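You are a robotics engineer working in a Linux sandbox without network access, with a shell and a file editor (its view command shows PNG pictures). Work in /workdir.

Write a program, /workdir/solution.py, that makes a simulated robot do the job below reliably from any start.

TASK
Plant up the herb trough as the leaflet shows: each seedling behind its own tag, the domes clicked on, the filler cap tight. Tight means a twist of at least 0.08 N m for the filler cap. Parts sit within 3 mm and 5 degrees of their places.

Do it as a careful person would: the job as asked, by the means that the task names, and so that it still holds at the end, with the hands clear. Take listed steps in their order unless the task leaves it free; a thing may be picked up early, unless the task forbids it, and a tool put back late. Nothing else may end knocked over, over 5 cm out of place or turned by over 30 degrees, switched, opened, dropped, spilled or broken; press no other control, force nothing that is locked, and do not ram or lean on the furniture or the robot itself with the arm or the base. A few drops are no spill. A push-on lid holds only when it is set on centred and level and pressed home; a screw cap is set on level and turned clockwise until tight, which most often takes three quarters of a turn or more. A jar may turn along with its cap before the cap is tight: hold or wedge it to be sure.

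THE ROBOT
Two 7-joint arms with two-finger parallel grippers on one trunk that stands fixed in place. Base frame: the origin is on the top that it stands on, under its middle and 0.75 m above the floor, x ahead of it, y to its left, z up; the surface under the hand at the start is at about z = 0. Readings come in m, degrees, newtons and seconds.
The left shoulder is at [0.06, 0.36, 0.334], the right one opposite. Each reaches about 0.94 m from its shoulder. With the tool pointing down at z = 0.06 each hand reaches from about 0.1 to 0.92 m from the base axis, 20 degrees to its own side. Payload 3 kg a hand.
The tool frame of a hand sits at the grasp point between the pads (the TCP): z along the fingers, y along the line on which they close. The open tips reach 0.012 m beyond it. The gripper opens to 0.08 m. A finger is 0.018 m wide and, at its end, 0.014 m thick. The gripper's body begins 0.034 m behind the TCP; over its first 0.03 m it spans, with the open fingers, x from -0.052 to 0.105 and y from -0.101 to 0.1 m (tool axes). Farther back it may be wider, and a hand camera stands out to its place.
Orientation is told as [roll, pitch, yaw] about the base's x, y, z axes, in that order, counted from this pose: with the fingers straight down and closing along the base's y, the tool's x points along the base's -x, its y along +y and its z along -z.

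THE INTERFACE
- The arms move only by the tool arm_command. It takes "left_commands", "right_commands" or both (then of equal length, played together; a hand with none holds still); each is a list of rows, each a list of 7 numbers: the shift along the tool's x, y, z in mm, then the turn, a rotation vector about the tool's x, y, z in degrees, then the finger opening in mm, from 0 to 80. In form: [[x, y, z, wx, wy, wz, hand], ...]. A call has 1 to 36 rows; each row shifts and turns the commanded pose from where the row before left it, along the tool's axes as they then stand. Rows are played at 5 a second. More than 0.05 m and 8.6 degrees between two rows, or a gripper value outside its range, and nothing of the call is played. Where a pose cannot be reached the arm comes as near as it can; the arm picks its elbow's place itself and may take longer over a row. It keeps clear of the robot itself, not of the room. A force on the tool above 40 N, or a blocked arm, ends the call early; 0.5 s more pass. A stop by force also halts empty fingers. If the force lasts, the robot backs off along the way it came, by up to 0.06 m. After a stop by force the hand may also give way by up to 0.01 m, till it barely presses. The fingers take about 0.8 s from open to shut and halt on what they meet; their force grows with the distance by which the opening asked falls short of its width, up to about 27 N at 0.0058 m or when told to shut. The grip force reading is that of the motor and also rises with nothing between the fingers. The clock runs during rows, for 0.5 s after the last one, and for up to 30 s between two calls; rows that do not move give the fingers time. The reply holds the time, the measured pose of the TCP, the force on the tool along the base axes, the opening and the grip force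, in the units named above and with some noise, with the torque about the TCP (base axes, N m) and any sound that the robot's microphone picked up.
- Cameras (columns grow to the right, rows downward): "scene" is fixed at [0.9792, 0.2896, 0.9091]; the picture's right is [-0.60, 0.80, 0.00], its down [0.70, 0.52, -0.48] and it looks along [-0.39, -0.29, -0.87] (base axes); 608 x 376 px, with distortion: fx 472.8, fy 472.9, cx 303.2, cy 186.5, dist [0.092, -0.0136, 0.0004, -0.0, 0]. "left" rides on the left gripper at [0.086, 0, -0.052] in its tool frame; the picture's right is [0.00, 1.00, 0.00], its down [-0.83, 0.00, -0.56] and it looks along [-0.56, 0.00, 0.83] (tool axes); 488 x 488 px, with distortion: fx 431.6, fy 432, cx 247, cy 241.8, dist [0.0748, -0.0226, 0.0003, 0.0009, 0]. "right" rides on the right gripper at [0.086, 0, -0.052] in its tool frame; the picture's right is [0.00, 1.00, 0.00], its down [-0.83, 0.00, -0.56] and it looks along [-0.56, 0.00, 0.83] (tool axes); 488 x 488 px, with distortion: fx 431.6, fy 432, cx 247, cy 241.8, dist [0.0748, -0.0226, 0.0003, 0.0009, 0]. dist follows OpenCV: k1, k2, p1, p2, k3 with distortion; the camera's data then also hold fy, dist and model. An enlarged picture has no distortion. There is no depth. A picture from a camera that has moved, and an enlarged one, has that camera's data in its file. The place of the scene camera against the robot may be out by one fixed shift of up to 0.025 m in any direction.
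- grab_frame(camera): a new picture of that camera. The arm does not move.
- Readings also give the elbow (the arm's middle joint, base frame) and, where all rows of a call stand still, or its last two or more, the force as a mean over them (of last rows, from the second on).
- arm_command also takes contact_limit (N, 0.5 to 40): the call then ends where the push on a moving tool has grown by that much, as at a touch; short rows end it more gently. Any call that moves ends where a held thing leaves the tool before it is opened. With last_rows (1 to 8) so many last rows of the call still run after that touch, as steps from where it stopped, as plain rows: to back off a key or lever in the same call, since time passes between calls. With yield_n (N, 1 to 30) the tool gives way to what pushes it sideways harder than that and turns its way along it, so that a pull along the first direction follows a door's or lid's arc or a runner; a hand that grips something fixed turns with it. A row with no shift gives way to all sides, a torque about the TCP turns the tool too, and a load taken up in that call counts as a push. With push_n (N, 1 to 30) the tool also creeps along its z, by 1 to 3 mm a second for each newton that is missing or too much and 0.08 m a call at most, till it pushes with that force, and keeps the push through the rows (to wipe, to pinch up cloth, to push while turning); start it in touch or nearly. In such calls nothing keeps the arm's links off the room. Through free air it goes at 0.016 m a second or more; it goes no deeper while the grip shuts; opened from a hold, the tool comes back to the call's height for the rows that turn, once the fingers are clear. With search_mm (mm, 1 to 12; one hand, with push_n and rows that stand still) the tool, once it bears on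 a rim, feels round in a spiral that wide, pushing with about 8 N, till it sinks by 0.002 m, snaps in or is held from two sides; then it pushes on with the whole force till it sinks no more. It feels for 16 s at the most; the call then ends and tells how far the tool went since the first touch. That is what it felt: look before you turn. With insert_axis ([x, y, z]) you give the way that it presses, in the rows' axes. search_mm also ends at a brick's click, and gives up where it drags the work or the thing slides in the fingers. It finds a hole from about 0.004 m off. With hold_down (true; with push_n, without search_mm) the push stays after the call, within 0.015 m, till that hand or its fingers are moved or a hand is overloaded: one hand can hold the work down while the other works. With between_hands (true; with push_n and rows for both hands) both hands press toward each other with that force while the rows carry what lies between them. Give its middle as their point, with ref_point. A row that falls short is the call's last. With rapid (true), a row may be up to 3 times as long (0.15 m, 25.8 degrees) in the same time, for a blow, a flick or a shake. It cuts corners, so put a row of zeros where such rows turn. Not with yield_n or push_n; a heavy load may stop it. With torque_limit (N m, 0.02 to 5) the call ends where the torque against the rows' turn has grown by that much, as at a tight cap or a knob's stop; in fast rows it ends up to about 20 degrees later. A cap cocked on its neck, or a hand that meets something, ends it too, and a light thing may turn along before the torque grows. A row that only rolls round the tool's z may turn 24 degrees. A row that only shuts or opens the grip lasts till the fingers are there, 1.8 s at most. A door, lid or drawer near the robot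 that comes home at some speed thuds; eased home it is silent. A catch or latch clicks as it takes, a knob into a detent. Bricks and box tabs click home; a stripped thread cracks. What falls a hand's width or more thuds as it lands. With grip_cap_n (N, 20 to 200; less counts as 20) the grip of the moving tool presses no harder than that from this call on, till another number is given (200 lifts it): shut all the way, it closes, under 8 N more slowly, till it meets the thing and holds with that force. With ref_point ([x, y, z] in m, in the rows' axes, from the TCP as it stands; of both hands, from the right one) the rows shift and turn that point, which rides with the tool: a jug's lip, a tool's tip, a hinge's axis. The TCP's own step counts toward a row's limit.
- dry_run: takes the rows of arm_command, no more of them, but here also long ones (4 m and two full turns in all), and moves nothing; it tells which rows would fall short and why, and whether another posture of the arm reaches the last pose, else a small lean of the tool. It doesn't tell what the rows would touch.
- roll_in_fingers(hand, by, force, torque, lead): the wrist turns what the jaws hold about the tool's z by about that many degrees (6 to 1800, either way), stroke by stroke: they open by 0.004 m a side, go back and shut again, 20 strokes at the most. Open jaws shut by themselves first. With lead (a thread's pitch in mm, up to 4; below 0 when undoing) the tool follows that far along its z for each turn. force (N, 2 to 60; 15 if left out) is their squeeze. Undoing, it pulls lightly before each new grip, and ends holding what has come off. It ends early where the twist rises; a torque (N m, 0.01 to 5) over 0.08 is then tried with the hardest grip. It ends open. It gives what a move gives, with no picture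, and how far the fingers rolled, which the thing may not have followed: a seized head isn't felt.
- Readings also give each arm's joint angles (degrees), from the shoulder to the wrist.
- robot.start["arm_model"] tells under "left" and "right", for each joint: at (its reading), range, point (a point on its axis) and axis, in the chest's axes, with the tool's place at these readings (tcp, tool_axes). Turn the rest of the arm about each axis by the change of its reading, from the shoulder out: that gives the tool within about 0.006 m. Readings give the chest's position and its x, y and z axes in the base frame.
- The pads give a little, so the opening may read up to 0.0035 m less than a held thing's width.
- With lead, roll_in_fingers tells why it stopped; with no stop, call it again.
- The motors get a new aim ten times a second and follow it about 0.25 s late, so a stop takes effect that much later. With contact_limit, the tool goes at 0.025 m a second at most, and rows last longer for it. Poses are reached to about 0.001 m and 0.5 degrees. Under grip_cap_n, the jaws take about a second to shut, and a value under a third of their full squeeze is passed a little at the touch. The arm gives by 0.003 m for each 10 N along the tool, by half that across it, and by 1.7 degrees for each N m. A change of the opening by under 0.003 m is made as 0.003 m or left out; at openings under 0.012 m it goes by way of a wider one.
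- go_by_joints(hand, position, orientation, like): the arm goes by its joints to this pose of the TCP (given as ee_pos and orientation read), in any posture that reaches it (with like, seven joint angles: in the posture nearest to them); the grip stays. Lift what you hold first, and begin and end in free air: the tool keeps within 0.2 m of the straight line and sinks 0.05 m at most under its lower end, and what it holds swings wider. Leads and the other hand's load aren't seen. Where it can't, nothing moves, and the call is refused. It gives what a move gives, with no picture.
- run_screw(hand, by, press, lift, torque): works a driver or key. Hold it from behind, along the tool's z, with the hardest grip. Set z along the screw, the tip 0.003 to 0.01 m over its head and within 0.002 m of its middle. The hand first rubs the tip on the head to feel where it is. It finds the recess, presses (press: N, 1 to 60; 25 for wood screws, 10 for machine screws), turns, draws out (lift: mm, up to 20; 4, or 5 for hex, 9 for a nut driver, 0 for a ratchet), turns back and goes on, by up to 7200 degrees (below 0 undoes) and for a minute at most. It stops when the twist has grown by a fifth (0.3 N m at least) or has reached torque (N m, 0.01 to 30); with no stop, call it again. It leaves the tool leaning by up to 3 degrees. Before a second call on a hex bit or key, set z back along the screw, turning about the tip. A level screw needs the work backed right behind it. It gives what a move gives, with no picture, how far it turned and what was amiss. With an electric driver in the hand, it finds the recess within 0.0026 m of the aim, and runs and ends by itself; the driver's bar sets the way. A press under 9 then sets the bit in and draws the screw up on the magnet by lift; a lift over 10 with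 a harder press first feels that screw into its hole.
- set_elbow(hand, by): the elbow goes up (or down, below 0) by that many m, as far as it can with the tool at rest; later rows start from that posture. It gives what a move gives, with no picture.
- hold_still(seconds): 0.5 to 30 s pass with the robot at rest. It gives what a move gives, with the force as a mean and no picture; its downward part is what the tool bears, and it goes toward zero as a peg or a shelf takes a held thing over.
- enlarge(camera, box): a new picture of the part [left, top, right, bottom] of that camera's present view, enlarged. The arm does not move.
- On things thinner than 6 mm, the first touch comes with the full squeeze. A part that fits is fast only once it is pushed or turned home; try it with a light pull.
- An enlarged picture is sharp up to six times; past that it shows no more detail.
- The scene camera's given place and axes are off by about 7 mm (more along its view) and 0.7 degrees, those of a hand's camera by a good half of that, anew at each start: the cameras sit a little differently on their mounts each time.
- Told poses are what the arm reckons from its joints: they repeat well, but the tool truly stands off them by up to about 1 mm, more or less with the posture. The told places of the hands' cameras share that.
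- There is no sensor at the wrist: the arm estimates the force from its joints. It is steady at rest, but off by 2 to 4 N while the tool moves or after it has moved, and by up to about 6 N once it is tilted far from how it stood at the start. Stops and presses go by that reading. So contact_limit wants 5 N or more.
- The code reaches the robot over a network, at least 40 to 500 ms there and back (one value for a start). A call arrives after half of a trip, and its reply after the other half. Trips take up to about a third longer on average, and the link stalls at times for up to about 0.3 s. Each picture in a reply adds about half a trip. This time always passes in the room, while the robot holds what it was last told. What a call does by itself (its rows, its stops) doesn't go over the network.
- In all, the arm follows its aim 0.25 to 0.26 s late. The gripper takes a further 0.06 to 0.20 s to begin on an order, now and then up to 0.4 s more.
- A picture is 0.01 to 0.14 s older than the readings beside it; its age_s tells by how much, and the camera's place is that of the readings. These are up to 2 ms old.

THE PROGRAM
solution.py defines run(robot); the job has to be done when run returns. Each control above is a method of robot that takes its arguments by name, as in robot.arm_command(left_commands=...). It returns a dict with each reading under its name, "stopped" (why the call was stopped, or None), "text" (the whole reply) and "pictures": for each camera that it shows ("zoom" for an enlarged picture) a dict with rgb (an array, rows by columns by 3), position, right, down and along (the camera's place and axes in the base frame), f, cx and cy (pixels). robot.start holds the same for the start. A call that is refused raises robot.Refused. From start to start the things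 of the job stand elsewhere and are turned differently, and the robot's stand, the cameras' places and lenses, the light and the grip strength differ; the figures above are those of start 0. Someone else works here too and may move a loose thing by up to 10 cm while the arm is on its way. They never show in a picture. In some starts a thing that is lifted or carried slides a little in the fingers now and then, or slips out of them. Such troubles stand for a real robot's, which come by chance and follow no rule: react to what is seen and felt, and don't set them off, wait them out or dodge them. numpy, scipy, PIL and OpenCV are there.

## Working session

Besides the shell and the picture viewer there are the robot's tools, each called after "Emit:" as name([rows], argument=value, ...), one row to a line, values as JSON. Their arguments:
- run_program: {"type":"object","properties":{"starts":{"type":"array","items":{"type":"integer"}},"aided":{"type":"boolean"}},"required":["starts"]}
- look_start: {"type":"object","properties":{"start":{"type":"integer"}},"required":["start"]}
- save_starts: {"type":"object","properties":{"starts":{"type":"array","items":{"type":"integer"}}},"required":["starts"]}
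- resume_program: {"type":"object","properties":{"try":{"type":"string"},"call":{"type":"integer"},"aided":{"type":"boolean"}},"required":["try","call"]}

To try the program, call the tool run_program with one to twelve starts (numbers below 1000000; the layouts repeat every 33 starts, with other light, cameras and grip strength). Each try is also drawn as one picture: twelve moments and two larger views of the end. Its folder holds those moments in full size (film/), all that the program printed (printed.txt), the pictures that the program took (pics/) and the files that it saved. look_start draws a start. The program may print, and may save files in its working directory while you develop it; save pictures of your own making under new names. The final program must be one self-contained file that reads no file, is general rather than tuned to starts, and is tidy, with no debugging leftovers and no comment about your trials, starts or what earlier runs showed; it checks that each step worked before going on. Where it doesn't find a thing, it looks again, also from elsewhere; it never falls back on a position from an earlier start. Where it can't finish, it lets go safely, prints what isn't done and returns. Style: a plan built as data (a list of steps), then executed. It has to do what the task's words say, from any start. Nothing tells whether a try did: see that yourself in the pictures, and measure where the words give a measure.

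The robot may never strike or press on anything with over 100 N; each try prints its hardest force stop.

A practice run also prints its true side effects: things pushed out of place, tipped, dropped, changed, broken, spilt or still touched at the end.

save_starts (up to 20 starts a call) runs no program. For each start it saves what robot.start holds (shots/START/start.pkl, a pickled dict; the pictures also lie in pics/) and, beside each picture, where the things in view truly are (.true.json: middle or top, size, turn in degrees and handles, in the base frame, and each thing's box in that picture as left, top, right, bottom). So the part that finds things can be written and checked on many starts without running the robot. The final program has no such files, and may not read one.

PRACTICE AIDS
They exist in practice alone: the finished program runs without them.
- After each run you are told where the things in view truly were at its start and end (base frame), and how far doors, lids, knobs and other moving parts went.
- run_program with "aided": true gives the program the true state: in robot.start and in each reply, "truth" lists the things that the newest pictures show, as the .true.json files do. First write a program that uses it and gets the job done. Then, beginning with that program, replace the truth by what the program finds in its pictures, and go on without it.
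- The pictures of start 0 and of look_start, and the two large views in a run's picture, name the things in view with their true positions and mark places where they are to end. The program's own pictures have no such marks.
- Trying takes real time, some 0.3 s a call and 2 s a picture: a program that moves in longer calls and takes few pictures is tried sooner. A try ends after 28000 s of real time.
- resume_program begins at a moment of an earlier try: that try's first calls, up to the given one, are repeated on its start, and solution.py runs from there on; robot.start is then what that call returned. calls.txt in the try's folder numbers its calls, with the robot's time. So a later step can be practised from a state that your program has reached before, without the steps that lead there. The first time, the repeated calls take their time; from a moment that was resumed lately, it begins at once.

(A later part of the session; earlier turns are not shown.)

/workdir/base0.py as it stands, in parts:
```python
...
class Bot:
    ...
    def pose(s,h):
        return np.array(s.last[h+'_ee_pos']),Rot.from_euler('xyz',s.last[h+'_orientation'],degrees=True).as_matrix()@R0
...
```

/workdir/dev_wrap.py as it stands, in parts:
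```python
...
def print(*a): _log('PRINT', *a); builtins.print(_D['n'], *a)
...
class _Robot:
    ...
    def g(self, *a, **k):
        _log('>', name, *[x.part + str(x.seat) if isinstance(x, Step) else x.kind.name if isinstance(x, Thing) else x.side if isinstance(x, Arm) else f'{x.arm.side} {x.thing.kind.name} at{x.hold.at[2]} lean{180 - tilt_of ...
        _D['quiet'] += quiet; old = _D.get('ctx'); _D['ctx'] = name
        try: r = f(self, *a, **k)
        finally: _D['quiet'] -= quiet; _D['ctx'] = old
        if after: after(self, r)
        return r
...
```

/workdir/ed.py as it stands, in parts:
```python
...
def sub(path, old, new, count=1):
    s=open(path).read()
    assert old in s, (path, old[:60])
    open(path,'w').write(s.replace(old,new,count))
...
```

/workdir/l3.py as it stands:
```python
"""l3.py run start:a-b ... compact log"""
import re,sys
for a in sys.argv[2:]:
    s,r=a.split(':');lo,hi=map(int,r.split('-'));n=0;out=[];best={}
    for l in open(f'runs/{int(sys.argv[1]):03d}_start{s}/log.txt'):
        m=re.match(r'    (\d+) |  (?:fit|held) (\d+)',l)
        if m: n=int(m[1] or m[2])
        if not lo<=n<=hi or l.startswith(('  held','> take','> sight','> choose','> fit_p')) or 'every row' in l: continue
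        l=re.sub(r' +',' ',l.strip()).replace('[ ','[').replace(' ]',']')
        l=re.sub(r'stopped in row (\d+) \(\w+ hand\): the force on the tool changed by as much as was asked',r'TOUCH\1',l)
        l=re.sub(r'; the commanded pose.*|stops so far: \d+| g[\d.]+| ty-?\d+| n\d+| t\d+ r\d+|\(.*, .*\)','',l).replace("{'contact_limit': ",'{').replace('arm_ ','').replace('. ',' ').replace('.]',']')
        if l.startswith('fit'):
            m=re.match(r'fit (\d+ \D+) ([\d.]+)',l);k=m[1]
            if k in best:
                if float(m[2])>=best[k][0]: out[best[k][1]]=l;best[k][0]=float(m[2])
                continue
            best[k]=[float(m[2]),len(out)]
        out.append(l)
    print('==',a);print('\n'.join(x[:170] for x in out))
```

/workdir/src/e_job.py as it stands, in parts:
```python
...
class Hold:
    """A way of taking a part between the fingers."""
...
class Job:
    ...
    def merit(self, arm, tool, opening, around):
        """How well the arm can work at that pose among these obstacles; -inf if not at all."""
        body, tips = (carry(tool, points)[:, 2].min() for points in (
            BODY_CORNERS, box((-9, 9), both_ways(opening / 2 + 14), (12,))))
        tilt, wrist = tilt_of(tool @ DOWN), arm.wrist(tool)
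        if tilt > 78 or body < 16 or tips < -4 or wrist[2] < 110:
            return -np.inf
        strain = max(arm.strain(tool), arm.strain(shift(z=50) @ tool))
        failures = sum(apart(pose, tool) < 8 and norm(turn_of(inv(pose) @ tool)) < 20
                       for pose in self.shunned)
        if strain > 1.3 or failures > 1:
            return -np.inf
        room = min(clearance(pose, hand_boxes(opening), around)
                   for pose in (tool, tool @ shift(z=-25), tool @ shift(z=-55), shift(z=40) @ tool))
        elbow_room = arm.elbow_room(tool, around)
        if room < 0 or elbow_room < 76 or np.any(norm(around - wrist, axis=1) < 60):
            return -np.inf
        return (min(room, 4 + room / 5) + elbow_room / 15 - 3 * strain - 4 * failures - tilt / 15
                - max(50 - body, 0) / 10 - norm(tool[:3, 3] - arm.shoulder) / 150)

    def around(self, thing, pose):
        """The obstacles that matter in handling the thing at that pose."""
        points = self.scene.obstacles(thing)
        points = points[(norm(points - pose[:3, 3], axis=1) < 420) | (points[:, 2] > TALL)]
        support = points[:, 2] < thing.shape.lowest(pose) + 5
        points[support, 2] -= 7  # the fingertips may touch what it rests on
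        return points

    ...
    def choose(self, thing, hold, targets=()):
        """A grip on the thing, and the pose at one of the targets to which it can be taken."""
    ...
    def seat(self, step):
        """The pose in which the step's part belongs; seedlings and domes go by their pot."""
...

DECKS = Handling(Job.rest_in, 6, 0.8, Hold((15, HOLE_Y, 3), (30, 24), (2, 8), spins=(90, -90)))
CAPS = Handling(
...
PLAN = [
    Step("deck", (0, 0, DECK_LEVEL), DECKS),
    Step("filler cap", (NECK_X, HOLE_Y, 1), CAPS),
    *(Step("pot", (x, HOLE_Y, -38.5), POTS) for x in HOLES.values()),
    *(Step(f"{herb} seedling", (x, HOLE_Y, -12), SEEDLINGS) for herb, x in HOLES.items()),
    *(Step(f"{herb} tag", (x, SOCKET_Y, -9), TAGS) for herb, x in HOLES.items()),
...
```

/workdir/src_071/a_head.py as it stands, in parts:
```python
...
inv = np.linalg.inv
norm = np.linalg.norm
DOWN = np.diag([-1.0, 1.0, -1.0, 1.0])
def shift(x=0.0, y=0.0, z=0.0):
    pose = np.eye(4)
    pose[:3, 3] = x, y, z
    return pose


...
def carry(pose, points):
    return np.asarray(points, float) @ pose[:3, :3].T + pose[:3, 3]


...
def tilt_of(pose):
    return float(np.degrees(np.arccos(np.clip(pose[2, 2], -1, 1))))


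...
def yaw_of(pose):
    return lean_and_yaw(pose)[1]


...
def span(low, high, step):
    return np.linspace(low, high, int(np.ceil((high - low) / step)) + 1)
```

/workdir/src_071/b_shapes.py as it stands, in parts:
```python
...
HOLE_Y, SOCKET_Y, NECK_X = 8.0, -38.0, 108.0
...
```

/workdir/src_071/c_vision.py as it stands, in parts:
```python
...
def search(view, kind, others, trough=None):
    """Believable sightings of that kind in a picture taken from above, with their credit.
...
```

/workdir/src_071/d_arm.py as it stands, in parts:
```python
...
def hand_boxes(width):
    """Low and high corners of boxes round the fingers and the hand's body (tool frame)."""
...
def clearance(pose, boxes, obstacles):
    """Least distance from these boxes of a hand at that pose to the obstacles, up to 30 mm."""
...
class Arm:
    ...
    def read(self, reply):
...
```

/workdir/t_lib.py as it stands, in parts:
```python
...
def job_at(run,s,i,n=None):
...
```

```bash
cd /workdir && grep -h "contact_limit': 14" runs/0[5-7]*_start*/log.txt | sed 's/ \+/ /g' | python -c "
import sys,re,numpy as np
R=[]
for l in sys.stdin:
    a=re.findall(r'\[([^\]]*)\]',l);p=[float(x) for x in a[0].split()];f=[float(x) for x in a[2].split()]
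    R.append((p[2],f[2],np.hypot(*f[:2]),'stopped' in l,'40' in l.split(' j')[-1][4:]))
R=np.array(R);print(len(R));print(np.percentile(R[:,:3],[0,5,25,50,75,95,100],axis=0).round(1),R[:,3:].mean(0))
"; python l3.py 74 22166:258-262 22166:287-291
```

```text
80
[[85.6 -2.   0.1]
 [86.3 -0.6  0.5]
 [87.   1.1  1. ]
 [87.5  6.4  2.1]
 [88.5 10.8  3.5]
 [90.8 13.2  5. ]
 [96.6 14.4  6.2]] [0.4625 0.    ]
== 22166:258-262
fit 258 basil tag 0.88 0.57 [551.8 -151.1 75.3] y97.5 l[-0.2 0.5] d [-0 -0.1 -0.1] ERR [-1 0.9 6.3] tt0
fit 258 deck 1.00 0.13 [503.1 -66.5 62.7] y97.5 l[-0.1 0.3] d [0.2 0.2 -0] ERR [-0.9 -1.5 2.7] tt0
259 l 14 {6} [553 -150.8 96.5] [-0.3 0.2 -82.3] F [-1.5 2.8 0.6] w2.2 j4
260 l 14 {14} [552.4 -150.8 89.4] [-0.3 0.1 -82.4] F [-0.8 0.3 0] w2.2 j4 TOUCH13
261 l 3 [552.8 -151.9 89.4] [-0.3 0.1 -82.4] F [0.5 -0.5 0] w12.2 j4
262 l 4 [552.2 -151.7 149.9] [-0.1 0.4 -82.4] F [-0.3 -1.2 -1.9] w12.2 j5
> check_seated left basil tag basil tag
== 22166:287-291
fit 287 chive tag 0.97 0.58 [544.2 -81.9 75.5] y97.5 l[-0.3 -0.1] d [0 -0.1 -0.2] ERR [-0.8 0.2 5.5] tt0
fit 287 deck 1.00 0.12 [503.7 -67.1 62.7] y97.5 l[-0.1 0.3] d [-0 -0.5 0] ERR [-0.3 -1.1 2.7] tt0
288 l 14 {6} [545.2 -80.9 97.6] [-0.6 -0.1 -82.1] F [1.1 2.3 1.6] w2.2 j30
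289 l 14 {14} [545.1 -81.3 89.9] [-0.6 0 -82.2] F [1 -0.8 1.1] w2.2 j30 TOUCH14
290 l 3 [545.1 -81.3 89.9] [-0.5 0 -82.2] F [1.2 -1 0.5] w12.2 j30
291 l 4 [544.7 -81.8 150.5] [-0.5 0 -82.2] F [0.8 -1.3 -1.6] w12.2 j32
> check_seated left chive tag chive tag
```

Emit:
resume_program(try="072_start22166", call=90)

```text
start 22166: the program ran to its end; ended at 269 s after 0 calls; force stops 1, the hardest at 40 N; side effects: none; picture: runs/078_start22166/film.png
truly, at the start (base frame, m): herb trough middle [0.503, -0.065, 0.031], turned 97.0 degrees; pot deck middle [0.466, -0.524, 0.022], turned 25.0 degrees; wick pot middle [0.699, -0.204, 0.027], turned -81.0 degrees; basil seedling middle [0.554, 0.248, 0.036], turned 85.0 degrees; basil tag middle [0.641, 0.326, 0.025], turned 85.0 degrees; wick pot middle [0.483, -0.341, 0.032], turned 87.0 degrees; chive seedling middle [0.574, 0.343, 0.038], turned -173.0 degrees; chive tag middle [0.626, 0.157, 0.025], turned 85.0 degrees; wick pot middle [0.565, -0.316, 0.032], turned -168.0 degrees; red kale seedling middle [0.547, 0.164, 0.035], turned 85.0 degrees; red kale tag middle [0.634, 0.241, 0.025], turned 85.0 degrees; filler cap middle [0.487, -0.272, 0.013], turned 87.0 degrees; clear dome middle [0.452, 0.172, 0.047], turned 85.0 degrees; clear dome middle [0.459, 0.257, 0.047], turned 85.0 degrees; clear dome middle [0.467, 0.341, 0.047], turned 85.0 degrees; parts tray middle [0.544, 0.249, 0.012], turned 85.0 degrees
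truly, at the end (base frame, m): herb trough middle [0.504, -0.065, 0.031], turned 97.0 degrees; pot deck middle [0.504, -0.065, 0.067], turned 97.0 degrees; wick pot middle [0.699, -0.204, 0.027], turned -81.0 degrees; basil seedling middle [0.554, 0.248, 0.036], turned 85.0 degrees; basil tag middle [0.641, 0.326, 0.025], turned 85.0 degrees; wick pot middle [0.483, -0.341, 0.032], turned 87.0 degrees; chive seedling middle [0.574, 0.343, 0.038], turned -173.0 degrees; chive tag middle [0.626, 0.157, 0.025], turned 85.0 degrees; wick pot middle [0.565, -0.316, 0.032], turned -168.0 degrees; red kale seedling middle [0.547, 0.164, 0.035], turned 85.0 degrees; red kale tag middle [0.634, 0.241, 0.025], turned 85.0 degrees; filler cap middle [0.483, 0.042, 0.069], turned -119.0 degrees; clear dome middle [0.452, 0.172, 0.047], turned 85.0 degrees; clear dome middle [0.459, 0.257, 0.047], turned 85.0 degrees; clear dome middle [0.467, 0.341, 0.047], turned 85.0 degrees; parts tray middle [0.544, 0.249, 0.012], turned 85.0 degrees
the twist at the wrist rose to the torque asked for ['left_ee_pos: [0.3975, 0.5573, 0.3587]', 'left_contact_force: [0.2, -0.9, -1.2]', 'left_mean force: [0.19, -0.87, -1.15]', 'left_grip_width: 0.0799', 'left_grip_force: 0.1', 'right_ee_pos: [0.4823, 0.0413, 0.0778]', 'right_contact_force: [-1.1, -1.0, 2.7]', 'right_mean force: [-1.24, -1.06, 2.69]', 'right_grip_width: 0.0457', 'right_grip_force: 0.0', 'stops so far: 1, the hardest at 40 N', 'stopped: the twist at the wrist rose to the torque asked for']
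```

Emit:
resume_program(try="072_start22166", call=89)

```text
start 22166: the program ran to its end; ended at 222 s after 0 calls; force stops 1, the hardest at 40 N; side effects: herb cap is still touched; picture: runs/079_start22166/film.png
truly, at the start (base frame, m): herb trough middle [0.503, -0.065, 0.031], turned 97.0 degrees; pot deck middle [0.466, -0.524, 0.022], turned 25.0 degrees; wick pot middle [0.699, -0.204, 0.027], turned -81.0 degrees; basil seedling middle [0.554, 0.248, 0.036], turned 85.0 degrees; basil tag middle [0.641, 0.326, 0.025], turned 85.0 degrees; wick pot middle [0.483, -0.341, 0.032], turned 87.0 degrees; chive seedling middle [0.574, 0.343, 0.038], turned -173.0 degrees; chive tag middle [0.626, 0.157, 0.025], turned 85.0 degrees; wick pot middle [0.565, -0.316, 0.032], turned -168.0 degrees; red kale seedling middle [0.547, 0.164, 0.035], turned 85.0 degrees; red kale tag middle [0.634, 0.241, 0.025], turned 85.0 degrees; filler cap middle [0.487, -0.272, 0.013], turned 87.0 degrees; clear dome middle [0.452, 0.172, 0.047], turned 85.0 degrees; clear dome middle [0.459, 0.257, 0.047], turned 85.0 degrees; clear dome middle [0.467, 0.341, 0.047], turned 85.0 degrees; parts tray middle [0.544, 0.249, 0.012], turned 85.0 degrees
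truly, at the end (base frame, m): herb trough middle [0.503, -0.065, 0.031], turned 97.0 degrees; pot deck middle [0.504, -0.064, 0.067], turned 97.0 degrees; wick pot middle [0.699, -0.204, 0.027], turned -81.0 degrees; basil seedling middle [0.554, 0.248, 0.036], turned 85.0 degrees; basil tag middle [0.641, 0.326, 0.025], turned 85.0 degrees; wick pot middle [0.483, -0.341, 0.032], turned 87.0 degrees; chive seedling middle [0.574, 0.343, 0.038], turned -173.0 degrees; chive tag middle [0.626, 0.157, 0.025], turned 85.0 degrees; wick pot middle [0.565, -0.316, 0.032], turned -168.0 degrees; red kale seedling middle [0.547, 0.164, 0.035], turned 85.0 degrees; red kale tag middle [0.634, 0.241, 0.025], turned 85.0 degrees; filler cap middle [0.483, 0.042, 0.074], turned 59.0 degrees; clear dome middle [0.452, 0.172, 0.047], turned 85.0 degrees; clear dome middle [0.459, 0.257, 0.047], turned 85.0 degrees; clear dome middle [0.467, 0.341, 0.047], turned 85.0 degrees; parts tray middle [0.544, 0.249, 0.012], turned 85.0 degrees
None ['left_ee_pos: [0.3975, 0.5573, 0.3587]', 'left_contact_force: [-0.1, -0.6, -0.6]', 'left_grip_width: 0.0799', 'left_grip_force: 0.1', 'right_ee_pos: [0.4824, 0.0412, 0.0823]', 'right_contact_force: [-1.2, 0.2, 1.4]', 'right_grip_width: 0.0292', 'right_grip_force: 26.8', 'stops so far: 1, the hardest at 40 N']
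```

Emit:
resume_program(try="072_start22166", call=53)

```text
start 22166: the program ran to its end; ended at 144 s after 0 calls; force stops 1, the hardest at 40 N; side effects: herb deck is still touched; picture: runs/080_start22166/film.png
truly, at the start (base frame, m): herb trough middle [0.503, -0.065, 0.031], turned 97.0 degrees; pot deck middle [0.466, -0.524, 0.022], turned 25.0 degrees; wick pot middle [0.699, -0.204, 0.027], turned -81.0 degrees; basil seedling middle [0.554, 0.248, 0.036], turned 85.0 degrees; basil tag middle [0.641, 0.326, 0.025], turned 85.0 degrees; wick pot middle [0.483, -0.341, 0.032], turned 87.0 degrees; chive seedling middle [0.574, 0.343, 0.038], turned -173.0 degrees; chive tag middle [0.626, 0.157, 0.025], turned 85.0 degrees; wick pot middle [0.565, -0.316, 0.032], turned -168.0 degrees; red kale seedling middle [0.547, 0.164, 0.035], turned 85.0 degrees; red kale tag middle [0.634, 0.241, 0.025], turned 85.0 degrees; filler cap middle [0.487, -0.272, 0.013], turned 87.0 degrees; clear dome middle [0.452, 0.172, 0.047], turned 85.0 degrees; clear dome middle [0.459, 0.257, 0.047], turned 85.0 degrees; clear dome middle [0.467, 0.341, 0.047], turned 85.0 degrees; parts tray middle [0.544, 0.249, 0.012], turned 85.0 degrees
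truly, at the end (base frame, m): herb trough middle [0.503, -0.065, 0.031], turned 97.0 degrees; pot deck middle [0.504, -0.064, 0.067], turned 97.0 degrees; wick pot middle [0.699, -0.204, 0.027], turned -81.0 degrees; basil seedling middle [0.554, 0.248, 0.036], turned 85.0 degrees; basil tag middle [0.641, 0.326, 0.025], turned 85.0 degrees; wick pot middle [0.483, -0.341, 0.032], turned 87.0 degrees; chive seedling middle [0.574, 0.343, 0.038], turned -173.0 degrees; chive tag middle [0.626, 0.157, 0.025], turned 85.0 degrees; wick pot middle [0.565, -0.316, 0.032], turned -168.0 degrees; red kale seedling middle [0.547, 0.164, 0.035], turned 85.0 degrees; red kale tag middle [0.634, 0.241, 0.025], turned 85.0 degrees; filler cap middle [0.487, -0.272, 0.013], turned 87.0 degrees; clear dome middle [0.452, 0.172, 0.047], turned 85.0 degrees; clear dome middle [0.459, 0.257, 0.047], turned 85.0 degrees; clear dome middle [0.467, 0.341, 0.047], turned 85.0 degrees; herb trough leaflet middle [0.223, -0.056, 0.133], turned 86.0 degrees
stopped in row 1 (right hand): the force on the tool passed its limit at 40 N (the readings are from after the stop); the commanded pose is now the measured one ['left_ee_pos: [0.3986, 0.5572, 0.3599]', 'left_contact_force: [1.5, -2.0, 0.6]', 'left_mean force: [1.47, -1.96, 0.61]', 'left_grip_width: 0.0799', 'left_grip_force: 0.1', 'right_ee_pos: [0.4935, -0.0503, 0.073]', 'right_contact_force: [-1.4, -0.9, 1.6]', 'right_mean force: [-1.33, -1.77, 6.23]', 'right_grip_width: 0.0238', 'right_grip_force: 0.0', 'stops so far: 1, the hardest at 40 N', 'stopped in row 1 (right hand): the force on the tool passed its limit at 40 N (the readings are from after the stop); the commanded pose is now the measured one']
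```

```bash
cd /workdir && grep -h -B2 -A1 -E "above 40|force on the tool (was|rose|went)" runs/0[3-7]*_start*/log.txt | sed 's/ \+/ /g' | cut -c1-230 | head -60
```

```text
(no output)
```

```bash
cd /workdir && grep -B1 "passed its limit" runs/0[2-7]*_start*/log.txt | sed 's/ \+/ /g; s/runs.//; s/.log.txt//' | cut -c1-200 | tail -50; python - <<'E'
import glob,re,numpy as np
from collections import defaultdict
D=defaultdict(list)
for f in glob.glob('runs/0[5-7]*_start*/log.txt'):
    L=open(f).read().split('\n')
    for i,l in enumerate(L):
        if l.startswith('> check_seated'):
            calls=[x for x in L[max(i-6,0):i] if re.match(r'    \d+ arm_',x)]
            def P(x):
                a=re.findall(r'\[([^\]]*)\]',x);return [float(v) for v in a[0].split()],[float(v) for v in a[2].split()],float(re.search(r' w([\d.]+)',x)[1])
            c=[P(x) for x in calls]
            for a,b in zip(c,c[1:]):
                if b[2]>a[2]+3: D[l.split()[3] if 'tag' not in l and 'seedl' not in l else 'tag' if 'tag' in l else 'seed'].append((a[0][2],a[1][2],b[0][2],b[0][2]-a[0][2],b[1][2]))
for k,v in D.items(): print(k,len(v));print(np.percentile(v,[0,25,50,75,100],axis=0).T.round(1))
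E
sed -n 60,135p src/b_shapes.py
```

```text
025_start10- 360 arm_ l 8 {'push_n': 30, 'yield_n': 2} [550. -46.3 145.5] [ 0. -0.5 -92.5] F [ 1.9 0.2 30.7] w12.6 g32.9 heard: snap
025_start10: 361 arm_ l 6 [549.6 -45.8 145.6] [ 0. -0.4 -92.5] F [ 0.1 -0.8 0.4] w12.6 g32.6 stops so far: 1, the hardest at 42 N | stopped in row 2 (left hand): the force on the tool passed its limit
--
025_start2- 317 arm_ r 8 {'push_n': 30, 'yield_n': 2} [496.5 -97.7 145.2] [ 0.2 -0.5 82.7] F [ 2.8 -0.4 27. ] w13.0 g33.2 heard: snap
025_start2: 318 arm_ r 5 [496.1 -97.4 145.2] [ 0.1 -0.5 82.7] F [ 1.4 -0.2 -0.6] w13.0 g33.6 stops so far: 1, the hardest at 40 N | stopped in row 2 (right hand): the force on the tool passed its limi
--
032_start14- 372 arm_ r 8 {'push_n': 30, 'yield_n': 2} [ 498.2 -140.8 145. ] [ 0.3 -1.1 71. ] F [-3.1 -3.4 30.6] w13.0 g31.7 heard: snap
032_start14: 373 arm_ r 2 [ 496.7 -141.5 145. ] [ 0.3 -0.9 71. ] F [-0.7 -1.1 0.3] w13.0 g32.3 stops so far: 1, the hardest at 40 N | stopped in row 2 (right hand): the force on the tool passed its li
--
034_start26- 1020 arm_ r 3 [658.8 -0.6 13.5] [ -0.2 1.2 -165.3] F [ 1.8 1.6 -0.4] w36.8 g38.0 hardest press of base, trunk or arm so far: 39 N | stops so far: 2
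034_start26: 1021 arm_ r 6 {'contact_limit': 30} [658.8 -0.3 15.4] [ 0. 1.3 -165.3] F [ 0.3 2. -0.7] w8.8 g0.0 hardest press of base, trunk or arm so far: 39 N | stops so far: 3, the hardest at 40 N |
--
067_start3-> coax chive tag t3772 r3854
067_start3: 1492 arm_ r 23 [ 517.9 -134.8 67.2] [ 0.2 35.2 -14.4] F [-3.2 -0.5 2.6] w0.0 g0.3 j-4 stops so far: 1, the hardest at 56 N | stopped in row 23 (right hand): the force on the tool passed it
067_start3:PRINT red kale tag: stopped in row 23 (right hand): the force on the tool passed its limit at 56 N (the readings are from after the stop); the commanded pose is now the measured one
pot 108
[[76.8 78.8 79.4 80.4 86. ]
 [-1.8  0.2  1.3  2.4  5.7]
 [76.8 78.5 78.9 79.9 84.5]
 [-2.3 -1.  -0.1  0.   0.2]
 [-2.2  0.1  0.5  1.2  2.8]]
deck 41
[[74.5 75.5 76.1 76.4 81.9]
 [-0.9  0.7  1.8  2.7 10.1]
 [73.2 75.4 76.  76.4 81.8]
 [-2.4 -0.1 -0.1  0.   0. ]
 [-1.4 -0.4  0.6  1.2  3. ]]
filler 29
[[81.7 82.8 83.2 84.3 89.5]
 [-2.3  0.4  1.4  2.2  5.1]
 [77.2 78.2 79.2 79.9 84.8]
 [-5.8 -5.  -4.4 -4.  -2.9]
 [-2.3 -0.8 -0.1  0.6  1.5]]
seed 78
[[87.6 89.6 90.1 90.9 94.5]
 [-3.2 -0.4  0.6  1.2  3.5]
 [87.6 89.5 90.2 91.  94.4]
 [-0.8 -0.1  0.   0.1  1. ]
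 [-2.5 -0.1  0.7  1.2  3.7]]
tag 80
[[85.6 87.  87.5 88.5 96.6]
 [-2.   1.1  6.4 10.8 14.4]
 [85.5 87.  87.5 88.5 96.5]
 [-0.2 -0.1  0.   0.   0.4]
 [-3.8 -0.4  0.2  1.1  4. ]]
dome 85
[[ 1.458e+02  1.473e+02  1.481e+02  1.487e+02  1.549e+02]
 [-1.500e+00  2.800e+00  3.700e+00  4.400e+00  9.000e+00]
 [ 1.453e+02  1.468e+02  1.476e+02  1.485e+02  1.551e+02]
 [-1.900e+00 -1.000e+00 -1.000e-01  0.000e+00  2.000e-01]
 [-2.600e+00 -6.000e-01  1.000e-01  1.200e+00  3.800e+00]]
    wall: float = 0.0  # depth of the wall that drops from it: outside it, or (below 0) inside
    owner: Solid = None


@dataclass(eq=False)
class Shape:
    """The form and look of one kind of thing, about its own origin with z up."""
    solids: list  # the first one bears its paint
    marks: list = field(default_factory=list)  # edges other than silhouettes
    fallen: np.ndarray = field(default_factory=lambda: turn(x=90))  # how it lies on its side

    def __post_init__(self):
        self.corners = np.vstack([solid.points for solid in self.solids])
        self.middle = (self.corners.min(axis=0) + self.corners.max(axis=0)) / 2
        self.radius = norm(self.corners - self.middle, axis=1).max()

    def lowest(self, pose):
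        return carry(pose, self.corners)[:, 2].min()

    def laid(self, pose, ground):
        """The pose moved up or down until the shape touches that level."""
        return shift(z=ground - self.lowest(pose)) @ pose

    @cached_property
    def skin(self):
        return np.vstack([solid.skin(max(3.0, self.radius / 25)) for solid in self.solids])


HOLES = {"basil": -90.0, "chive": -20.0, "red kale": 50.0}
HOLE_Y, SOCKET_Y, NECK_X = 8.0, -38.0, 108.0
DECK_LEVEL = 60.0

TROUGH = Shape([Solid(np.vstack([box((-136, 136), (-52, 52), (0, 62)),
                                 box((-138, 138), (-52, 52), (2, 60)),
                                 box((-136, 136), (-54, 54), (2, 60))]), TEAL)])
LEAFLET = Shape([Solid(np.vstack([frame(0, 0, 210, 96, 0), frame(0, 0, 210, 2, 265)]), WHITE)])
DECK = Shape(
    [Solid(box((-132, 132), (-48, 48), (-4, 0))), Solid(box((12.5, 17.5), (-12, 28), (0, 18))),
     Solid(lathe((11, 0), (11, 10.2), x=NECK_X, y=HOLE_Y)),
     *(Solid(box((x - 7.5, x + 7.5), (-43, -33), (0, 8))) for x in HOLES.values())],
    [Loop(frame(0, 0, 132, 48, 0), WHITE, 4), Loop(ring(7.85, 10.2, NECK_X, HOLE_Y), -WHITE, -4),
     *(Loop(ring(21.6, 0, x, HOLE_Y), -WHITE, -4) for x in HOLES.values()),
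     *(Loop(frame(x, SOCKET_Y, 4.5, 2, 8), -WHITE, -4) for x in HOLES.values())])
CAP = Shape([Solid(lathe((14.6, 0), (14.6, 16)), BLUE)])
POT = Shape([Solid(lathe((28.4, 39.7), (28.4, 42.2)), DARK),
             Solid(lathe((25.2, 42.2), (23.7, 53)), DARK),
             Solid(lathe((16, 0), (21.3, 39.7)), DARK)],
            [Loop(ring(19.5, 53), HOLLOW, -2)], turn(x=73))
SEEDLING = Shape([Solid(lathe((6, 37), (13, 50), (12, 63))),
                  Solid(lathe((13.5, 0), (16.5, 6), (16.5, 37)), PEAT)])
DOME = Shape([Solid(lathe((6.75, 69.4), (6.75, 82.6)), MINT),
              Solid(lathe((25.8, 8), (27.6, 49), (25, 59), (18.2, 65.5), (6.9, 69.4)), GLASS),
              Solid(lathe((27.6, 0), (28.1, 1), (28.1, 8)), GLASS)])
PINCHED = Shape([Solid(solid.points * (1, 0.93, 1), solid.tint) for solid in SEEDLING.solids])
KNOB = Shape([Solid(lathe((6.9, 69.4), (6.9, 82.6)), MINT)])  # what shows clearly of a held dome
RACK = Shape([Solid(box((-10, 10), (-8, 8), (-1, 18)))])


def tag_shape(colour, *more):
    faces = (-1.4, 1.4)
    plate = np.vstack([box((-20, 20), faces, (19.3, 37)), box((-19, 19), faces, (18.3, 38))])
    return Shape([Solid(plate, colour), Solid(box((-4, 4), faces, (0, 18.3)), colour), *more])


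# A paint is a range of log(red / green), log(blue / green) and lightness against the picture's.
PAINTS = {
    "white": ((-0.14, -0.2, 0.12), (0.13, 0.12, 3)), "paper": ((-0.14, -0.19, -0.4), (0.1, 0.1, 3)),
    "teal": ((-2, -0.2, -3), (-0.12, 0.25, 3)), "blue": ((-2, 0.12, -3), (-0.08, 2, 3)),
    "black": ((-0.12, -0.2, -3), (0.1, 0.1, -0.3)), "mint": ((-0.4, -0.36, 0.15), (0.0, 0.03, 3)),
    "green": ((-2, -3, -3), (-0.3, -0.45, 3)), "olive": ((-0.33, -3, -3), (-0.03, -0.5, 3)),
    "purple": ((0.15, 0.12, -3), (2, 2, 3)), "yellow": ((-0.08, -3, -0.6), (0.36, -0.7, 3)),
    "lime": ((-2, -3, -3), (-0.12, -0.35, 3)), "wood": ((0.03, -1.2, -0.5), (0.7, -0.1, 0.6)),
    "peat": ((0.04, -0.3, -3), (0.35, 0.04, -0.35)),
    "glass": ((-0.16, -0.29, -0.33), (0.18, -0.03, 0.17)),
}
```

```bash
cd /workdir && cat ed.py && python - <<'E'
from ed import *
sub(E,"Hold((15, HOLE_Y, 3), (30, 24)","Hold((15, HOLE_Y, 4), (30, 24)")
sub(E,"""        return (min(room, 4 + room / 5) + elbow_room / 15 - 3 * strain - 4 * failures - tilt / 15
                - max(50 - body, 0) / 10 - norm(tool[:3, 3] - arm.shoulder) / 150)
""","""        line_of_sight = carry(tool, np.outer(span(0.3, 1, 0.1), arm.mount[:3, 3] - (0, 0, 24)))
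        sight = cdist(line_of_sight, around).min(initial=20.0)
        return (min(room, 4 + room / 5) + elbow_room / 15 + sight / 4 - 3 * strain - 4 * failures
                - tilt / 15 - max(50 - body, 0) / 10 - norm(tool[:3, 3] - arm.shoulder) / 150)
""")
E
./build.sh; cat > t_si.py <<'E'
from t_lib import *
import os,sys
src=open('src_071/e_job.py').read()
ns=dict(globals());exec(src,ns);old=ns['Job'].merit;new=Job.merit
def sight(job,g):
    tool=g.thing.pose@inv(g.grasp)
    return cdist(carry(tool,np.outer(span(.3,1,.1),g.arm.mount[:3,3]-(0,0,24))),job.around(g.thing,g.thing.pose)).min()
def room(job,g):
    tool=g.thing.pose@inv(g.grasp);return clearance(tool,hand_boxes(g.hold.openings[0]),job.around(g.thing,g.thing.pose))
def cmp(run,s,i,edit=None):
    out=[]
    for m in(old,new):
        Job.merit=m;job=job_at(run,s,i);step=PLAN[i if isinstance(i,int) else 1]
        for a in job.arms:
            if a.trim is None and i!=0:a.trim=np.eye(4)
        if i==0: job.arms[1].trim=np.eye(4)
        th=min([t for t in job.scene.things if t.kind.name==step.part and t.state=='loose'],key=job.bother)
        if edit: edit(th)
        try: g,t=job.choose(th,step.handling.fitting,[job.seat(step)])
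        except Exception as e: return
        out.append((g.arm.side[0],round(yaw_of(th.pose@inv(g.grasp)@DOWN)),round(yaw_of(t@inv(g.grasp)@DOWN)),round(180-tilt_of(g.grasp)),round(sight(job,g)),round(room(job,g),1).item()))
    if out[0]!=out[1] or out[1][4]<15 or edit: print(run,s,i,step.part,*out)
    return 1
for y in(-282,-280,-285): cmp(74,109487,'c65',lambda t:setattr(t,'pose',shift(608,y,4)))
for x in(560,620,640): cmp(74,109487,'c65',lambda t:setattr(t,'pose',shift(x,-290,4)))
n=0
for d in sorted(glob.glob('runs/05[0-6]_start*/state13.pkl'))[:24]:
    r,s=d.split('/')[1].split('_start')
    for i in range(14):
        try: n+=cmp(r,s,i) or 0
        except Exception as e: pass
print(n)
E
python t_si.py
```

```text
A,B,C,D,E=('/workdir/src/'+n for n in ('a_head.py','b_shapes.py','c_vision.py','d_arm.py','e_job.py'))
def sub(path, old, new, count=1):
    s=open(path).read()
    assert old in s, (path, old[:60])
    open(path,'w').write(s.replace(old,new,count))
def cut(path, a, b, new):
    s=open(path).read(); i=s.index(a); j=s.index(b,i) if b else len(s)
    open(path,'w').write(s[:i]+new+s[j:])
1983 solution.py
74 109487 c65 filler cap ('r', -90, 89, 0, 39, 6.9) ('r', -90, 89, 0, 39, 6.9)
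74 109487 c65 filler cap ('r', -90, 89, 0, 38, 6.9) ('r', -90, 89, 0, 38, 6.9)
74 109487 c65 filler cap ('r', -90, 89, 0, 41, 6.9) ('r', -90, 89, 0, 41, 6.9)
74 109487 c65 filler cap ('r', 90, 89, 0, 2, 4.8) ('r', -90, 89, 0, 52, 6.7)
74 109487 c65 filler cap ('r', 75, 89, 0, 2, 5.9) ('r', -90, 89, 0, 53, 6.5)
053 66 4 pot ('r', 161, 101, 15, 175, 30.0) ('r', 161, 41, 15, 175, 30.0)
053 70 1 filler cap ('r', 108, 88, 0, 10, 1.4) ('r', 108, 88, 0, 10, 1.4)
053 71 1 filler cap ('r', 62, 73, 0, 11, 2.2) ('r', -118, 73, 0, 25, 6.5)
053 77 1 filler cap ('r', 95, 81, 0, 8, 7.7) ('r', 110, 81, 0, 14, 8.5)
053 80 1 filler cap ('r', 80, 86, 0, 3, 3.6) ('r', 65, 86, 0, 4, 3.5)
053 88 7 red kale seedling ('r', 11, 76, 0, 19, 16.4) ('r', 26, 76, 0, 20, 14.2)
053 94 1 filler cap ('r', 70, 86, 0, 14, 4.5) ('r', 70, 86, 0, 14, 4.5)
056 67 1 filler cap ('r', 74, 94, 0, 13, 3.2) ('r', 74, 94, 0, 13, 3.2)
056 68 1 filler cap ('r', 127, 97, 0, 12, 6.6) ('r', 127, 97, 0, 12, 6.6)
056 74 1 filler cap ('r', 87, 80, 0, 8, 7.3) ('r', 87, 80, 0, 8, 7.3)
056 78 1 filler cap ('r', 107, 80, 0, 10, 0.4) ('r', 107, 80, 0, 10, 0.4)
056 79 1 filler cap ('r', 61, 69, 0, 13, 1.8) ('r', 46, 69, 0, 21, 1.5)
295
```

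```bash
cd /workdir && sed -n '/^def fit_afresh/,$p' src/c_vision.py; ls runs/073_start109487/pics | head -8; cat runs/073_start109487/pics/$(ls runs/073_start109487/pics | grep json | tail -1)
```

```text
def fit_afresh(view, shape, guess, prior, others, reach):
    """The best fit from several depths, for a guess that may be well off."""
    ray = (guess[:3, 3] - view.eye) / norm(guess[:3, 3] - view.eye)
    roughs = [fit(view, shape, shift(*depth * ray) @ guess, prior, others, reach)
              for depth in ((0, -9, 9) if shape.radius > 100 else (0,))]
    return max((fit(view, shape, rough.pose, prior, others) for rough in roughs), key=score_of)


def fit_from_all_sides(views, shape, guess, others):
    """The best fit to several pictures, for a guess whose height and turn may be well off."""
    def promise(pose):
        return sum(Outline(view, shape, pose, others).slide(reach) for view in views)

    def refined(pose, within):
        sighting = fit(views[0], shape, pose, leeway(20, 20), others, within, views[1:])
        seen = max(Outline(view, shape, sighting.pose, others).seen for view in views)
        sighting.score *= min(seen / 0.8, 1.0)
        return sighting

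    centred, sightings = guess @ shift(*shape.middle), []
    slight_turns = box(both_ways(0, 22), both_ways(0, 22), (0,))
    any_turns = Rotation.random(300, 0).as_rotvec(degrees=True)
    any_heights = np.arange(14, -10 - shape.lowest(guess).clip(5, None), -14)
    for reach, ups, turns in ((4, both_ways(0, 9, 18), slight_turns), (7, any_heights, any_turns)):
        starts = [nudged(centred, (0, 0, up, *angles)) @ shift(*-shape.middle)
                  for up in ups for angles in turns]
        sightings += [refined(refined(pose, reach).pose, 0.0)
                      for pose in sorted(starts, key=promise)[-5:]]
        if max(map(score_of, sightings)) > 0.7:
            break
    return max(sightings, key=score_of)


def ends_told_apart(views, pose):
    """A cap's pose the right way round: its open end shows a rim round a darker hollow."""
    view = max(views, key=lambda view: abs(view.pose[:, 2] @ pose[:, 2]))
    height, top_is_near = 2 * CAP.middle[2], carry(inv(pose), view.eye)[2] > 0
    rings = [carry(pose, ring(radius, height * top_is_near)) for radius in (12.8, 8)]
    rim, middle = sampled(view.log, np.array([view.project(points) for points in rings]))
    hollow = np.median(abs(rim - middle)) > 0.3
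    return pose @ shift(z=height) @ turn(x=180) if hollow == top_is_near else pose


def camera_trim(sightings):
    """The camera's offset from its told place, and the pose, that best explain the sightings."""
    def misses(outline, x):
        return outline.misses(nudged(first, x[:6]), outline.view.told @ nudged(np.eye(4), x[6:]))

    outlines, first = [sighting.outline for sighting in sightings], sightings[0].pose
    x, prior = np.zeros(12), np.diag(1 / np.array([30] * 6 + [4, 4, 8] + [0.5] * 3))
    for reach in (100, 3, 1):
        x = descend(outlines, misses, reach, prior, x, 4)
    pose, trim = nudged(first, x[:6]), nudged(np.eye(4), x[6:])
    if min(outline.agreement(pose, outline.view.told @ trim) for outline in outlines) < 0.55:
        raise Trouble("the views of the deck do not agree")
    return trim, pose


# ---------------------------------------------------------------- finding things

FLOOR = 5.0  # height of the trays' floors above the table
PLUMB = 5.0  # a thing that seems to lean by less than this stands straight
GRID = box(range(250, 760, 10), range(-700, 700, 10), (FLOOR,))


def aloft(shape, pose):
    """Whether a thing rests on other things rather than on the ground."""
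    return shape is DECK or shape.lowest(pose) > 17


def middle_of(thing):
    return carry(thing.pose, thing.shape.middle)


def askew(thing):
    """Whether a small thing rests in any way other than upright on the ground."""
    return thing.kind.small and (tilt_of(thing.pose) > PLUMB or aloft(thing.shape, thing.pose))


def over_trough(point, trough):
    return trough is not None and all(abs(carry(inv(trough), point)[:2]) < (145, 60))


def rested(shape, pose):
    """The pose set straight if it nearly is, and moved until the thing touches the ground."""
    if aloft(shape, pose):
        return pose
    ground = 0.0 if shape is TROUGH else FLOOR
    return shape.laid(upright(pose) if tilt_of(pose) < PLUMB else pose, ground)


def resting_leeway(shape, pose):
    """How a loose thing may be placed, given the way in which it rests."""
    if shape is TROUGH:
        return leeway((15, 15, 3), (0.1, 0.1, 10))
    if aloft(shape, pose):
        return leeway(20, 8)
    if tilt_of(pose) > PLUMB:
        return leeway((15, 15, 4), (7, 7, 15))
    return leeway((15, 15, 0.15 if RACK.solids[0] in shape.solids else 3), (0.7, 0.7, 10))


def oblong_guesses(view, kind, base):
    """Poses at that height which put a corner of the thing on a corner of an area of its paint."""
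    scale = view.picture["f"] / (view.eye[2] - base - kind.level)
    mask = cv2.morphologyEx(view.painted(kind.paint), cv2.MORPH_OPEN, np.ones((3, 3)))
    mask = cv2.morphologyEx(mask, cv2.MORPH_CLOSE, np.ones((5, 5)))
    half = kind.shape.corners.max(axis=0)
    for contour in cv2.findContours(mask, cv2.RETR_EXTERNAL, cv2.CHAIN_APPROX_SIMPLE)[0]:
        if cv2.contourArea(cv2.convexHull(contour)) < 6000 * scale ** 2:
            continue
        corners = view.onto(cv2.approxPolyDP(contour, 3, True), base + kind.level)
        guesses = []
        for a, b in zip(corners, np.roll(corners, -1, axis=0)):
            for quarter in range(4) if norm(b - a) > 60 else ():
                along, across = half[quarter % 2], half[1 - quarter % 2]
                guesses += [(kind.shape, shift(*end[:2], base) @ turn(z=heading(b - a))
                             @ shift(way * along, across) @ turn(z=90 * quarter))
                            for end, way in ((a, 1), (b, -1))]
        yield guesses


def patches(view, kind):
    """The pixels at the most striking patches of the kind's paint."""
    size = kind.patch * view.picture["f"] / (view.eye[2] - kind.level)
    mask = view.painted(kind.paint).astype(np.float32)
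    bumps = cv2.GaussianBlur(mask, (0, 0), 0.7 * size) - cv2.GaussianBlur(mask, (0, 0), 1.6 * size)
    highest = cv2.dilate(bumps, np.ones((int(2 * size),) * 2))
    peaks = np.argwhere((bumps > 0.03) & (bumps == highest))
    edges = cv2.GaussianBlur(np.hypot(*view.slope(2)).max(axis=2), (0, 0), size)
    return [peak[::-1] for peak in sorted(map(tuple, peaks),
                                          key=lambda peak: -bumps[peak] * edges[peak] ** 2)[:10]]


def usual_rests(kind):
    """The shapes and poses in which a small thing may stand or lie on the table."""
    shape = kind.shape
    lying = [(shape, shape.laid(turn(z=yaw) @ shape.fallen, FLOOR)) for yaw in range(0, 360, 20)]
    if kind.standing:
        return [(kind.standing, shift(z=6) @ turn(z=yaw)) for yaw in range(0, 180, 15)] + lying
    return [(shape, shift(z=FLOOR))] + lying


def tumbled_rests(kind, ground):
    """Likewise for a thing that has fallen to that level, where it may lean or sit in a hole."""
    shape, spins = kind.shape, range(0, 180, 45 if kind.standing else 180)
    turns = [turn(z=yaw) @ turn(x=tilt) @ turn(z=spin)
             for tilt in (12, *range(0, 181, 30)) for spin in spins
             for yaw in span(0, 340, 20 / max(np.sin(np.radians(tilt)), 0.1))]
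    return [(shape, shape.laid(pose, ground - sunk)) for pose in turns
            for sunk, steepest in ((0, 181), (12, 31), (38, 1))
            if tilt_of(pose) < steepest and sunk < ground]


def patch_guesses(view, kind, others, trough):
    """For each patch of the thing's paint, the ways in which it could rest there."""
    def possible(shape, pose):
        if aloft(shape, pose):
            return over_trough(kind.mark(pose), trough)
        return shape is not kind.standing or all(apart(pose, rack.pose) < 15 for rack in racks)

    racks = [other for other in others if other.shape is RACK and other.kind is kind]
    grounds = () if trough is None else (FLOOR, DECK_LEVEL + 3)
    ways = [usual_rests(kind), *(tumbled_rests(kind, ground) for ground in grounds)]
    for pixel, rests in itertools.product(patches(view, kind), ways):
        guesses = []
        for shape, rest in rests:
            mark = view.onto(pixel, kind.mark(rest)[2])
            pose = shift(*(mark[0] - kind.mark(rest))) @ rest
            if possible(shape, pose) and view.shows(mark, others)[0]:
                guesses.append((shape, pose))
        yield guesses


def coincides(sighting, kind, other, by_sight=False):
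    """Whether a sighting is where a known small thing is or, by sight, on the line toward it."""
    gaps = np.array([kind.mark(sighting.pose) - other.kind.mark(other.pose),
                     middle_of(sighting) - middle_of(other)])
    line = middle_of(other) - sighting.outline.view.eye
    across = norm(np.cross(gaps, line / norm(line)), axis=1)
    return norm(gaps, axis=1).min() < 21 or (by_sight and across.min() < 12)


def clash(sighting, kind, other):
    """Whether a known thing takes up the place of a new sighting."""
    if other.shape is RACK and other.kind is kind:
        return False
    if aloft(sighting.shape, sighting.pose) and (other.state == "seated" or other.shape is TROUGH):
        return other.kind.small and coincides(sighting, kind, other, by_sight=other.kind is kind)
    for a, b in ((sighting, other), (other, sighting)):
        middle = carry(inv(b.pose) @ a.pose, a.shape.middle) - b.shape.middle
        if np.all(abs(middle) < b.shape.corners.max(axis=0) - b.shape.middle + 4):
            return sighting.shape is not TROUGH or other.state != "seated"
    return False


def paint_share(view, pose, solid, paint):
    """How much of a solid at that pose shows that paint."""
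    pixels = view.project(carry(pose, solid.points))
    area = np.zeros(view.rgb.shape[:2], np.uint8)
    cv2.fillConvexPoly(area, cv2.convexHull(pixels.round().astype(np.int32)), 1)
    return float((area & view.painted(paint)).sum() / max(area.sum(), 1))


def own_paint(view, pose, kind):
    """How much of the part that should bear the kind's paint does so."""
    return paint_share(view, pose, kind.shape.solids[0], kind.paint)


def bears_paint(view, pose, kind):
    """Whether enough of its paint shows for a thing of that kind to be there."""
    least = 0.04 if kind.shape in (TROUGH, DECK) else 0.1
    body = BODIES.get(kind.shape) if tilt_of(pose) > 45 else None
    if body and paint_share(view, pose, body.shape.solids[1], body.paint) > 0.4:
        least = 0.01 if kind.shape is SEEDLING else 0.0
    return own_paint(view, pose, kind) >= least


def credit(sighting, kind):
    """How much speaks for a new sighting; 0 if it is not to be believed."""
    outline, view = sighting.outline, sighting.outline.view
    clear = outline.normals[outline.contrast > 0.2]
    cornered = np.linalg.eigvalsh(clear.T @ clear)[0] > (1.5 if kind.standing else 4)
    if kind.small:
        seen = 0.55 if sighting.score > 0.9 else 0.75
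    else:
        seen = 0.1 if kind.shape is LEAFLET else 0.45
    if sighting.score < 0.62 or outline.seen < seen or not (
            cornered and bears_paint(view, sighting.pose, kind)):
        return 0.0
    return sighting.score + 0.3 * outline.seen + 0.5 * np.sqrt(own_paint(view, sighting.pose, kind))


def search(view, kind, others, trough=None):
    """Believable sightings of that kind in a picture taken from above, with their credit.

    Given the trough's pose, the thing may have tumbled, also onto the trough.
    """
    def promise(guess):
        outline = Outline(view, *guess, ())
        return outline.slide(reach) * min(1.0, 0.5 + outline.seen)

    if kind.small:
        reach, groups = 9.0, list(patch_guesses(view, kind, others, trough))
        if kind.shape in BODIES and trough is not None:
            groups += patch_guesses(view, BODIES[kind.shape], others, trough)
    else:
        reach, bases = 14.0, [20 if kind.shape is DECK else 0]
        if kind.shape is DECK and trough is not None:
            bases.append(DECK_LEVEL + 5)
        groups = [group for base in bases for group in oblong_guesses(view, kind, base)]
    found = []
    for guesses in groups:
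        tries = []
        for shape, pose in sorted(guesses, key=promise)[-3:]:
            pose = fit(view, shape, pose, resting_leeway(shape, pose), others, reach).pose
            tries.append(fit(view, shape, pose, resting_leeway(shape, pose), others))
        found += [(credit(sighting, kind), kind, sighting) for sighting in tries]
    return [entry for entry in found if entry[0]]


class Scene:
    """What is known of the things on the table."""

    def __init__(self):
        self.things = [Thing(kind, kind.shape) for kind in KINDS.values()
                       for _ in range(len(HOLES) if kind.name in ("pot", "dome") else 1)]
        self.trough, self.deck, self.leaflet = self.things[:3]
        self.sites = {}  # where each thing was first found; the table reaches at least that far
        self.bareness = np.zeros(len(GRID))  # how far round each point the ground is flat
        self.phantoms = []  # where the thing in demand only seemed to be

    def known(self, *but):
        return [thing for thing in self.things if thing.pose is not None and thing not in but]

    def missing(self):
        return [thing for thing in self.things if thing.pose is None]

    def obstacles(self, *but):
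        return np.vstack([np.empty((0, 3))] + [carry(thing.pose, thing.shape.skin)
                                               for thing in self.known(*but)])

    def move_deck(self, pose):
        """Notes the deck's pose; once seated, it takes along the trough and all that is seated."""
        if self.deck.state == "seated":
            for rider in self.known(self.deck):
                if rider.state == "seated":
                    rider.pose = pose @ inv(self.deck.pose) @ rider.pose
            self.trough.pose, self.trough.state = pose @ shift(z=-DECK_LEVEL), "seated"
        self.deck.pose = pose

    def vacate(self, thing):
        """Notes the rack that a tag leaves behind as it is picked up."""
        if thing.shape is thing.kind.standing:
            self.things.append(Thing(thing.kind, RACK, thing.pose, "fixed"))
            thing.shape = thing.kind.shape

    def free_spots(self, thing):
        """Places on bare ground, well apart, where the thing could be put; the roomiest first."""
        hull = cv2.convexHull(np.float32(list(self.sites.values())))
        around = self.obstacles(thing)
        rooms = [((norm((around - spot)[:, :2], axis=1) - around[:, 2] / 3).min(), *spot)
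                 for spot in GRID[self.bareness > 38]
                 if spot[0] > 330 and cv2.pointPolygonTest(hull, spot[:2], False) > 0]
        spots = []
        for room, *spot in sorted(rooms, reverse=True):
            if room > 30 and all(apart(shift(*spot), other) > 55 for other in [thing.pose, *spots]):
                spots.append(shift(*spot))
        return spots

    def free_ways(self, thing):
        """Shifts that would slide the thing onto bare ground; first the short, roomy ones across
        its axis, last those that brush along a wall or a rim."""
        middle, walls, ways = middle_of(thing), KDTree(self.obstacles(thing)), []
        core = middle + 0.8 * (carry(thing.pose, thing.shape.skin) - middle)
        directions = carry(turn(z=yaw_of(self.trough.pose)), ring(1, 0, count=24))
        for length, direction in itertools.product((25, 50, 90, 140, 200), directions):
            steps = np.outer(span(15, length, 8), direction)
            ground = self.bareness[cdist(middle + steps, GRID).argmin(axis=1)]
            if ground[-1] >= 28 and walls.query(core + steps[::2, None])[0].min() > 2:
                ways.append((max(9 - ground.min(), 0), length, abs(direction @ thing.pose[:3, 2]),
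                             *steps[-1]))
        return [np.array(way[3:]) for way in sorted(ways) if way[0] < 7]

    def follow(self, view, thing):
        """Looks for a thing just where it was last seen, and round that place."""
        others = () if thing.state == "held" else self.known(thing)
        unmoved = fit_afresh(view, thing.shape, thing.pose, leeway(2, 1.5), others, reach=6)
        if thing.state == "held" and unmoved.score > 0.55:
            return unmoved
        guess = rested(thing.shape, thing.pose)
        moved = fit_afresh(view, thing.shape, guess, resting_leeway(thing.shape, guess), others, 14)
        return unmoved if unmoved.score > moved.score + (-0.12 if askew(thing) else 0.05) else moved

    def take_in(self, *views):
        """Checks on the loose things in these pictures, finds missing and moved ones, and gives
        all that it saw."""
        loose = [thing for thing in self.known(self.leaflet) if thing.state == "loose"]
        seen, gone = set(), set()
        for view in views:
            self.bareness = np.maximum(self.bareness, view.bareness(GRID))
            for thing in loose:
                sighting = self.follow(view, thing)
                in_view = sighting.outline.seen > 0.75
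                if (in_view or thing.kind.small) and credit(sighting, thing.kind):
                    thing.pose = sighting.pose
                    seen.add(thing)
                elif in_view:
                    gone.add(thing)
        unsure = [thing for thing in loose if thing not in seen and (
            thing in gone or thing.kind.small and any(apart(thing.pose, view.pose) < 300
                                                      for view in views))]
        for small in (False, True):
            wanted = [thing for thing in self.missing() + unsure if thing.kind.small == small]
            seen |= self.find(views, wanted, gone - seen)
        for thing, view in itertools.product(gone - seen, views):
            if thing.pose is not None and view.off_axis(thing.pose[:3, 3]) < 20:
                thing.pose = None
        return seen

    def find(self, views, wanted, gone):
        """Gives new sightings to the wanted things, of which some have left their places."""
        def doubt(thing):
            if thing.pose is None:
                return 0
            return 1 if thing in gone else apart(thing.pose, sighting.pose)

        entries, found = [], set()
        lost = {thing.kind for thing in self.sites if thing.pose is None or thing in gone}
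        for kind, view in itertools.product(KINDS.values(), views):
            if any(thing.kind is kind for thing in wanted):
                trough = self.trough.pose if kind in lost else None
                entries += search(view, kind, self.known(*gone), trough)
        for _, kind, sighting in sorted(entries, key=lambda entry: -entry[0]):
            thing = min((thing for thing in wanted if thing.kind is kind and thing not in found),
                        key=doubt, default=None)
            disproved = any(norm(middle_of(sighting) - place) < 20 for place in self.phantoms)
            if thing and doubt(thing) < 130 and not disproved and not any(
                    clash(sighting, kind, other) for other in self.known(thing, *(gone - found))):
                thing.shape, thing.pose = sighting.shape, sighting.pose
                found.add(thing)
                self.sites.setdefault(thing, thing.pose[:2, 3])
        return found
000_left.json
000_left.png
000_right.json
000_right.png
000_scene.json
000_scene.png
004_right.json
004_right.png
{"position": [0.5208, 0.0694, 0.2595], "right": [0.9996, -0.0258, 0.0011], "down": [-0.022, -0.8319, 0.5546], "along": [-0.0134, -0.5544, -0.8322], "f": 431.6, "cx": 247.0, "cy": 241.8, "fy": 432.0, "dist": [0.0748, -0.0226, 0.0003, 0.0009, 0], "model": "radial", "age_s": 0.03}
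```

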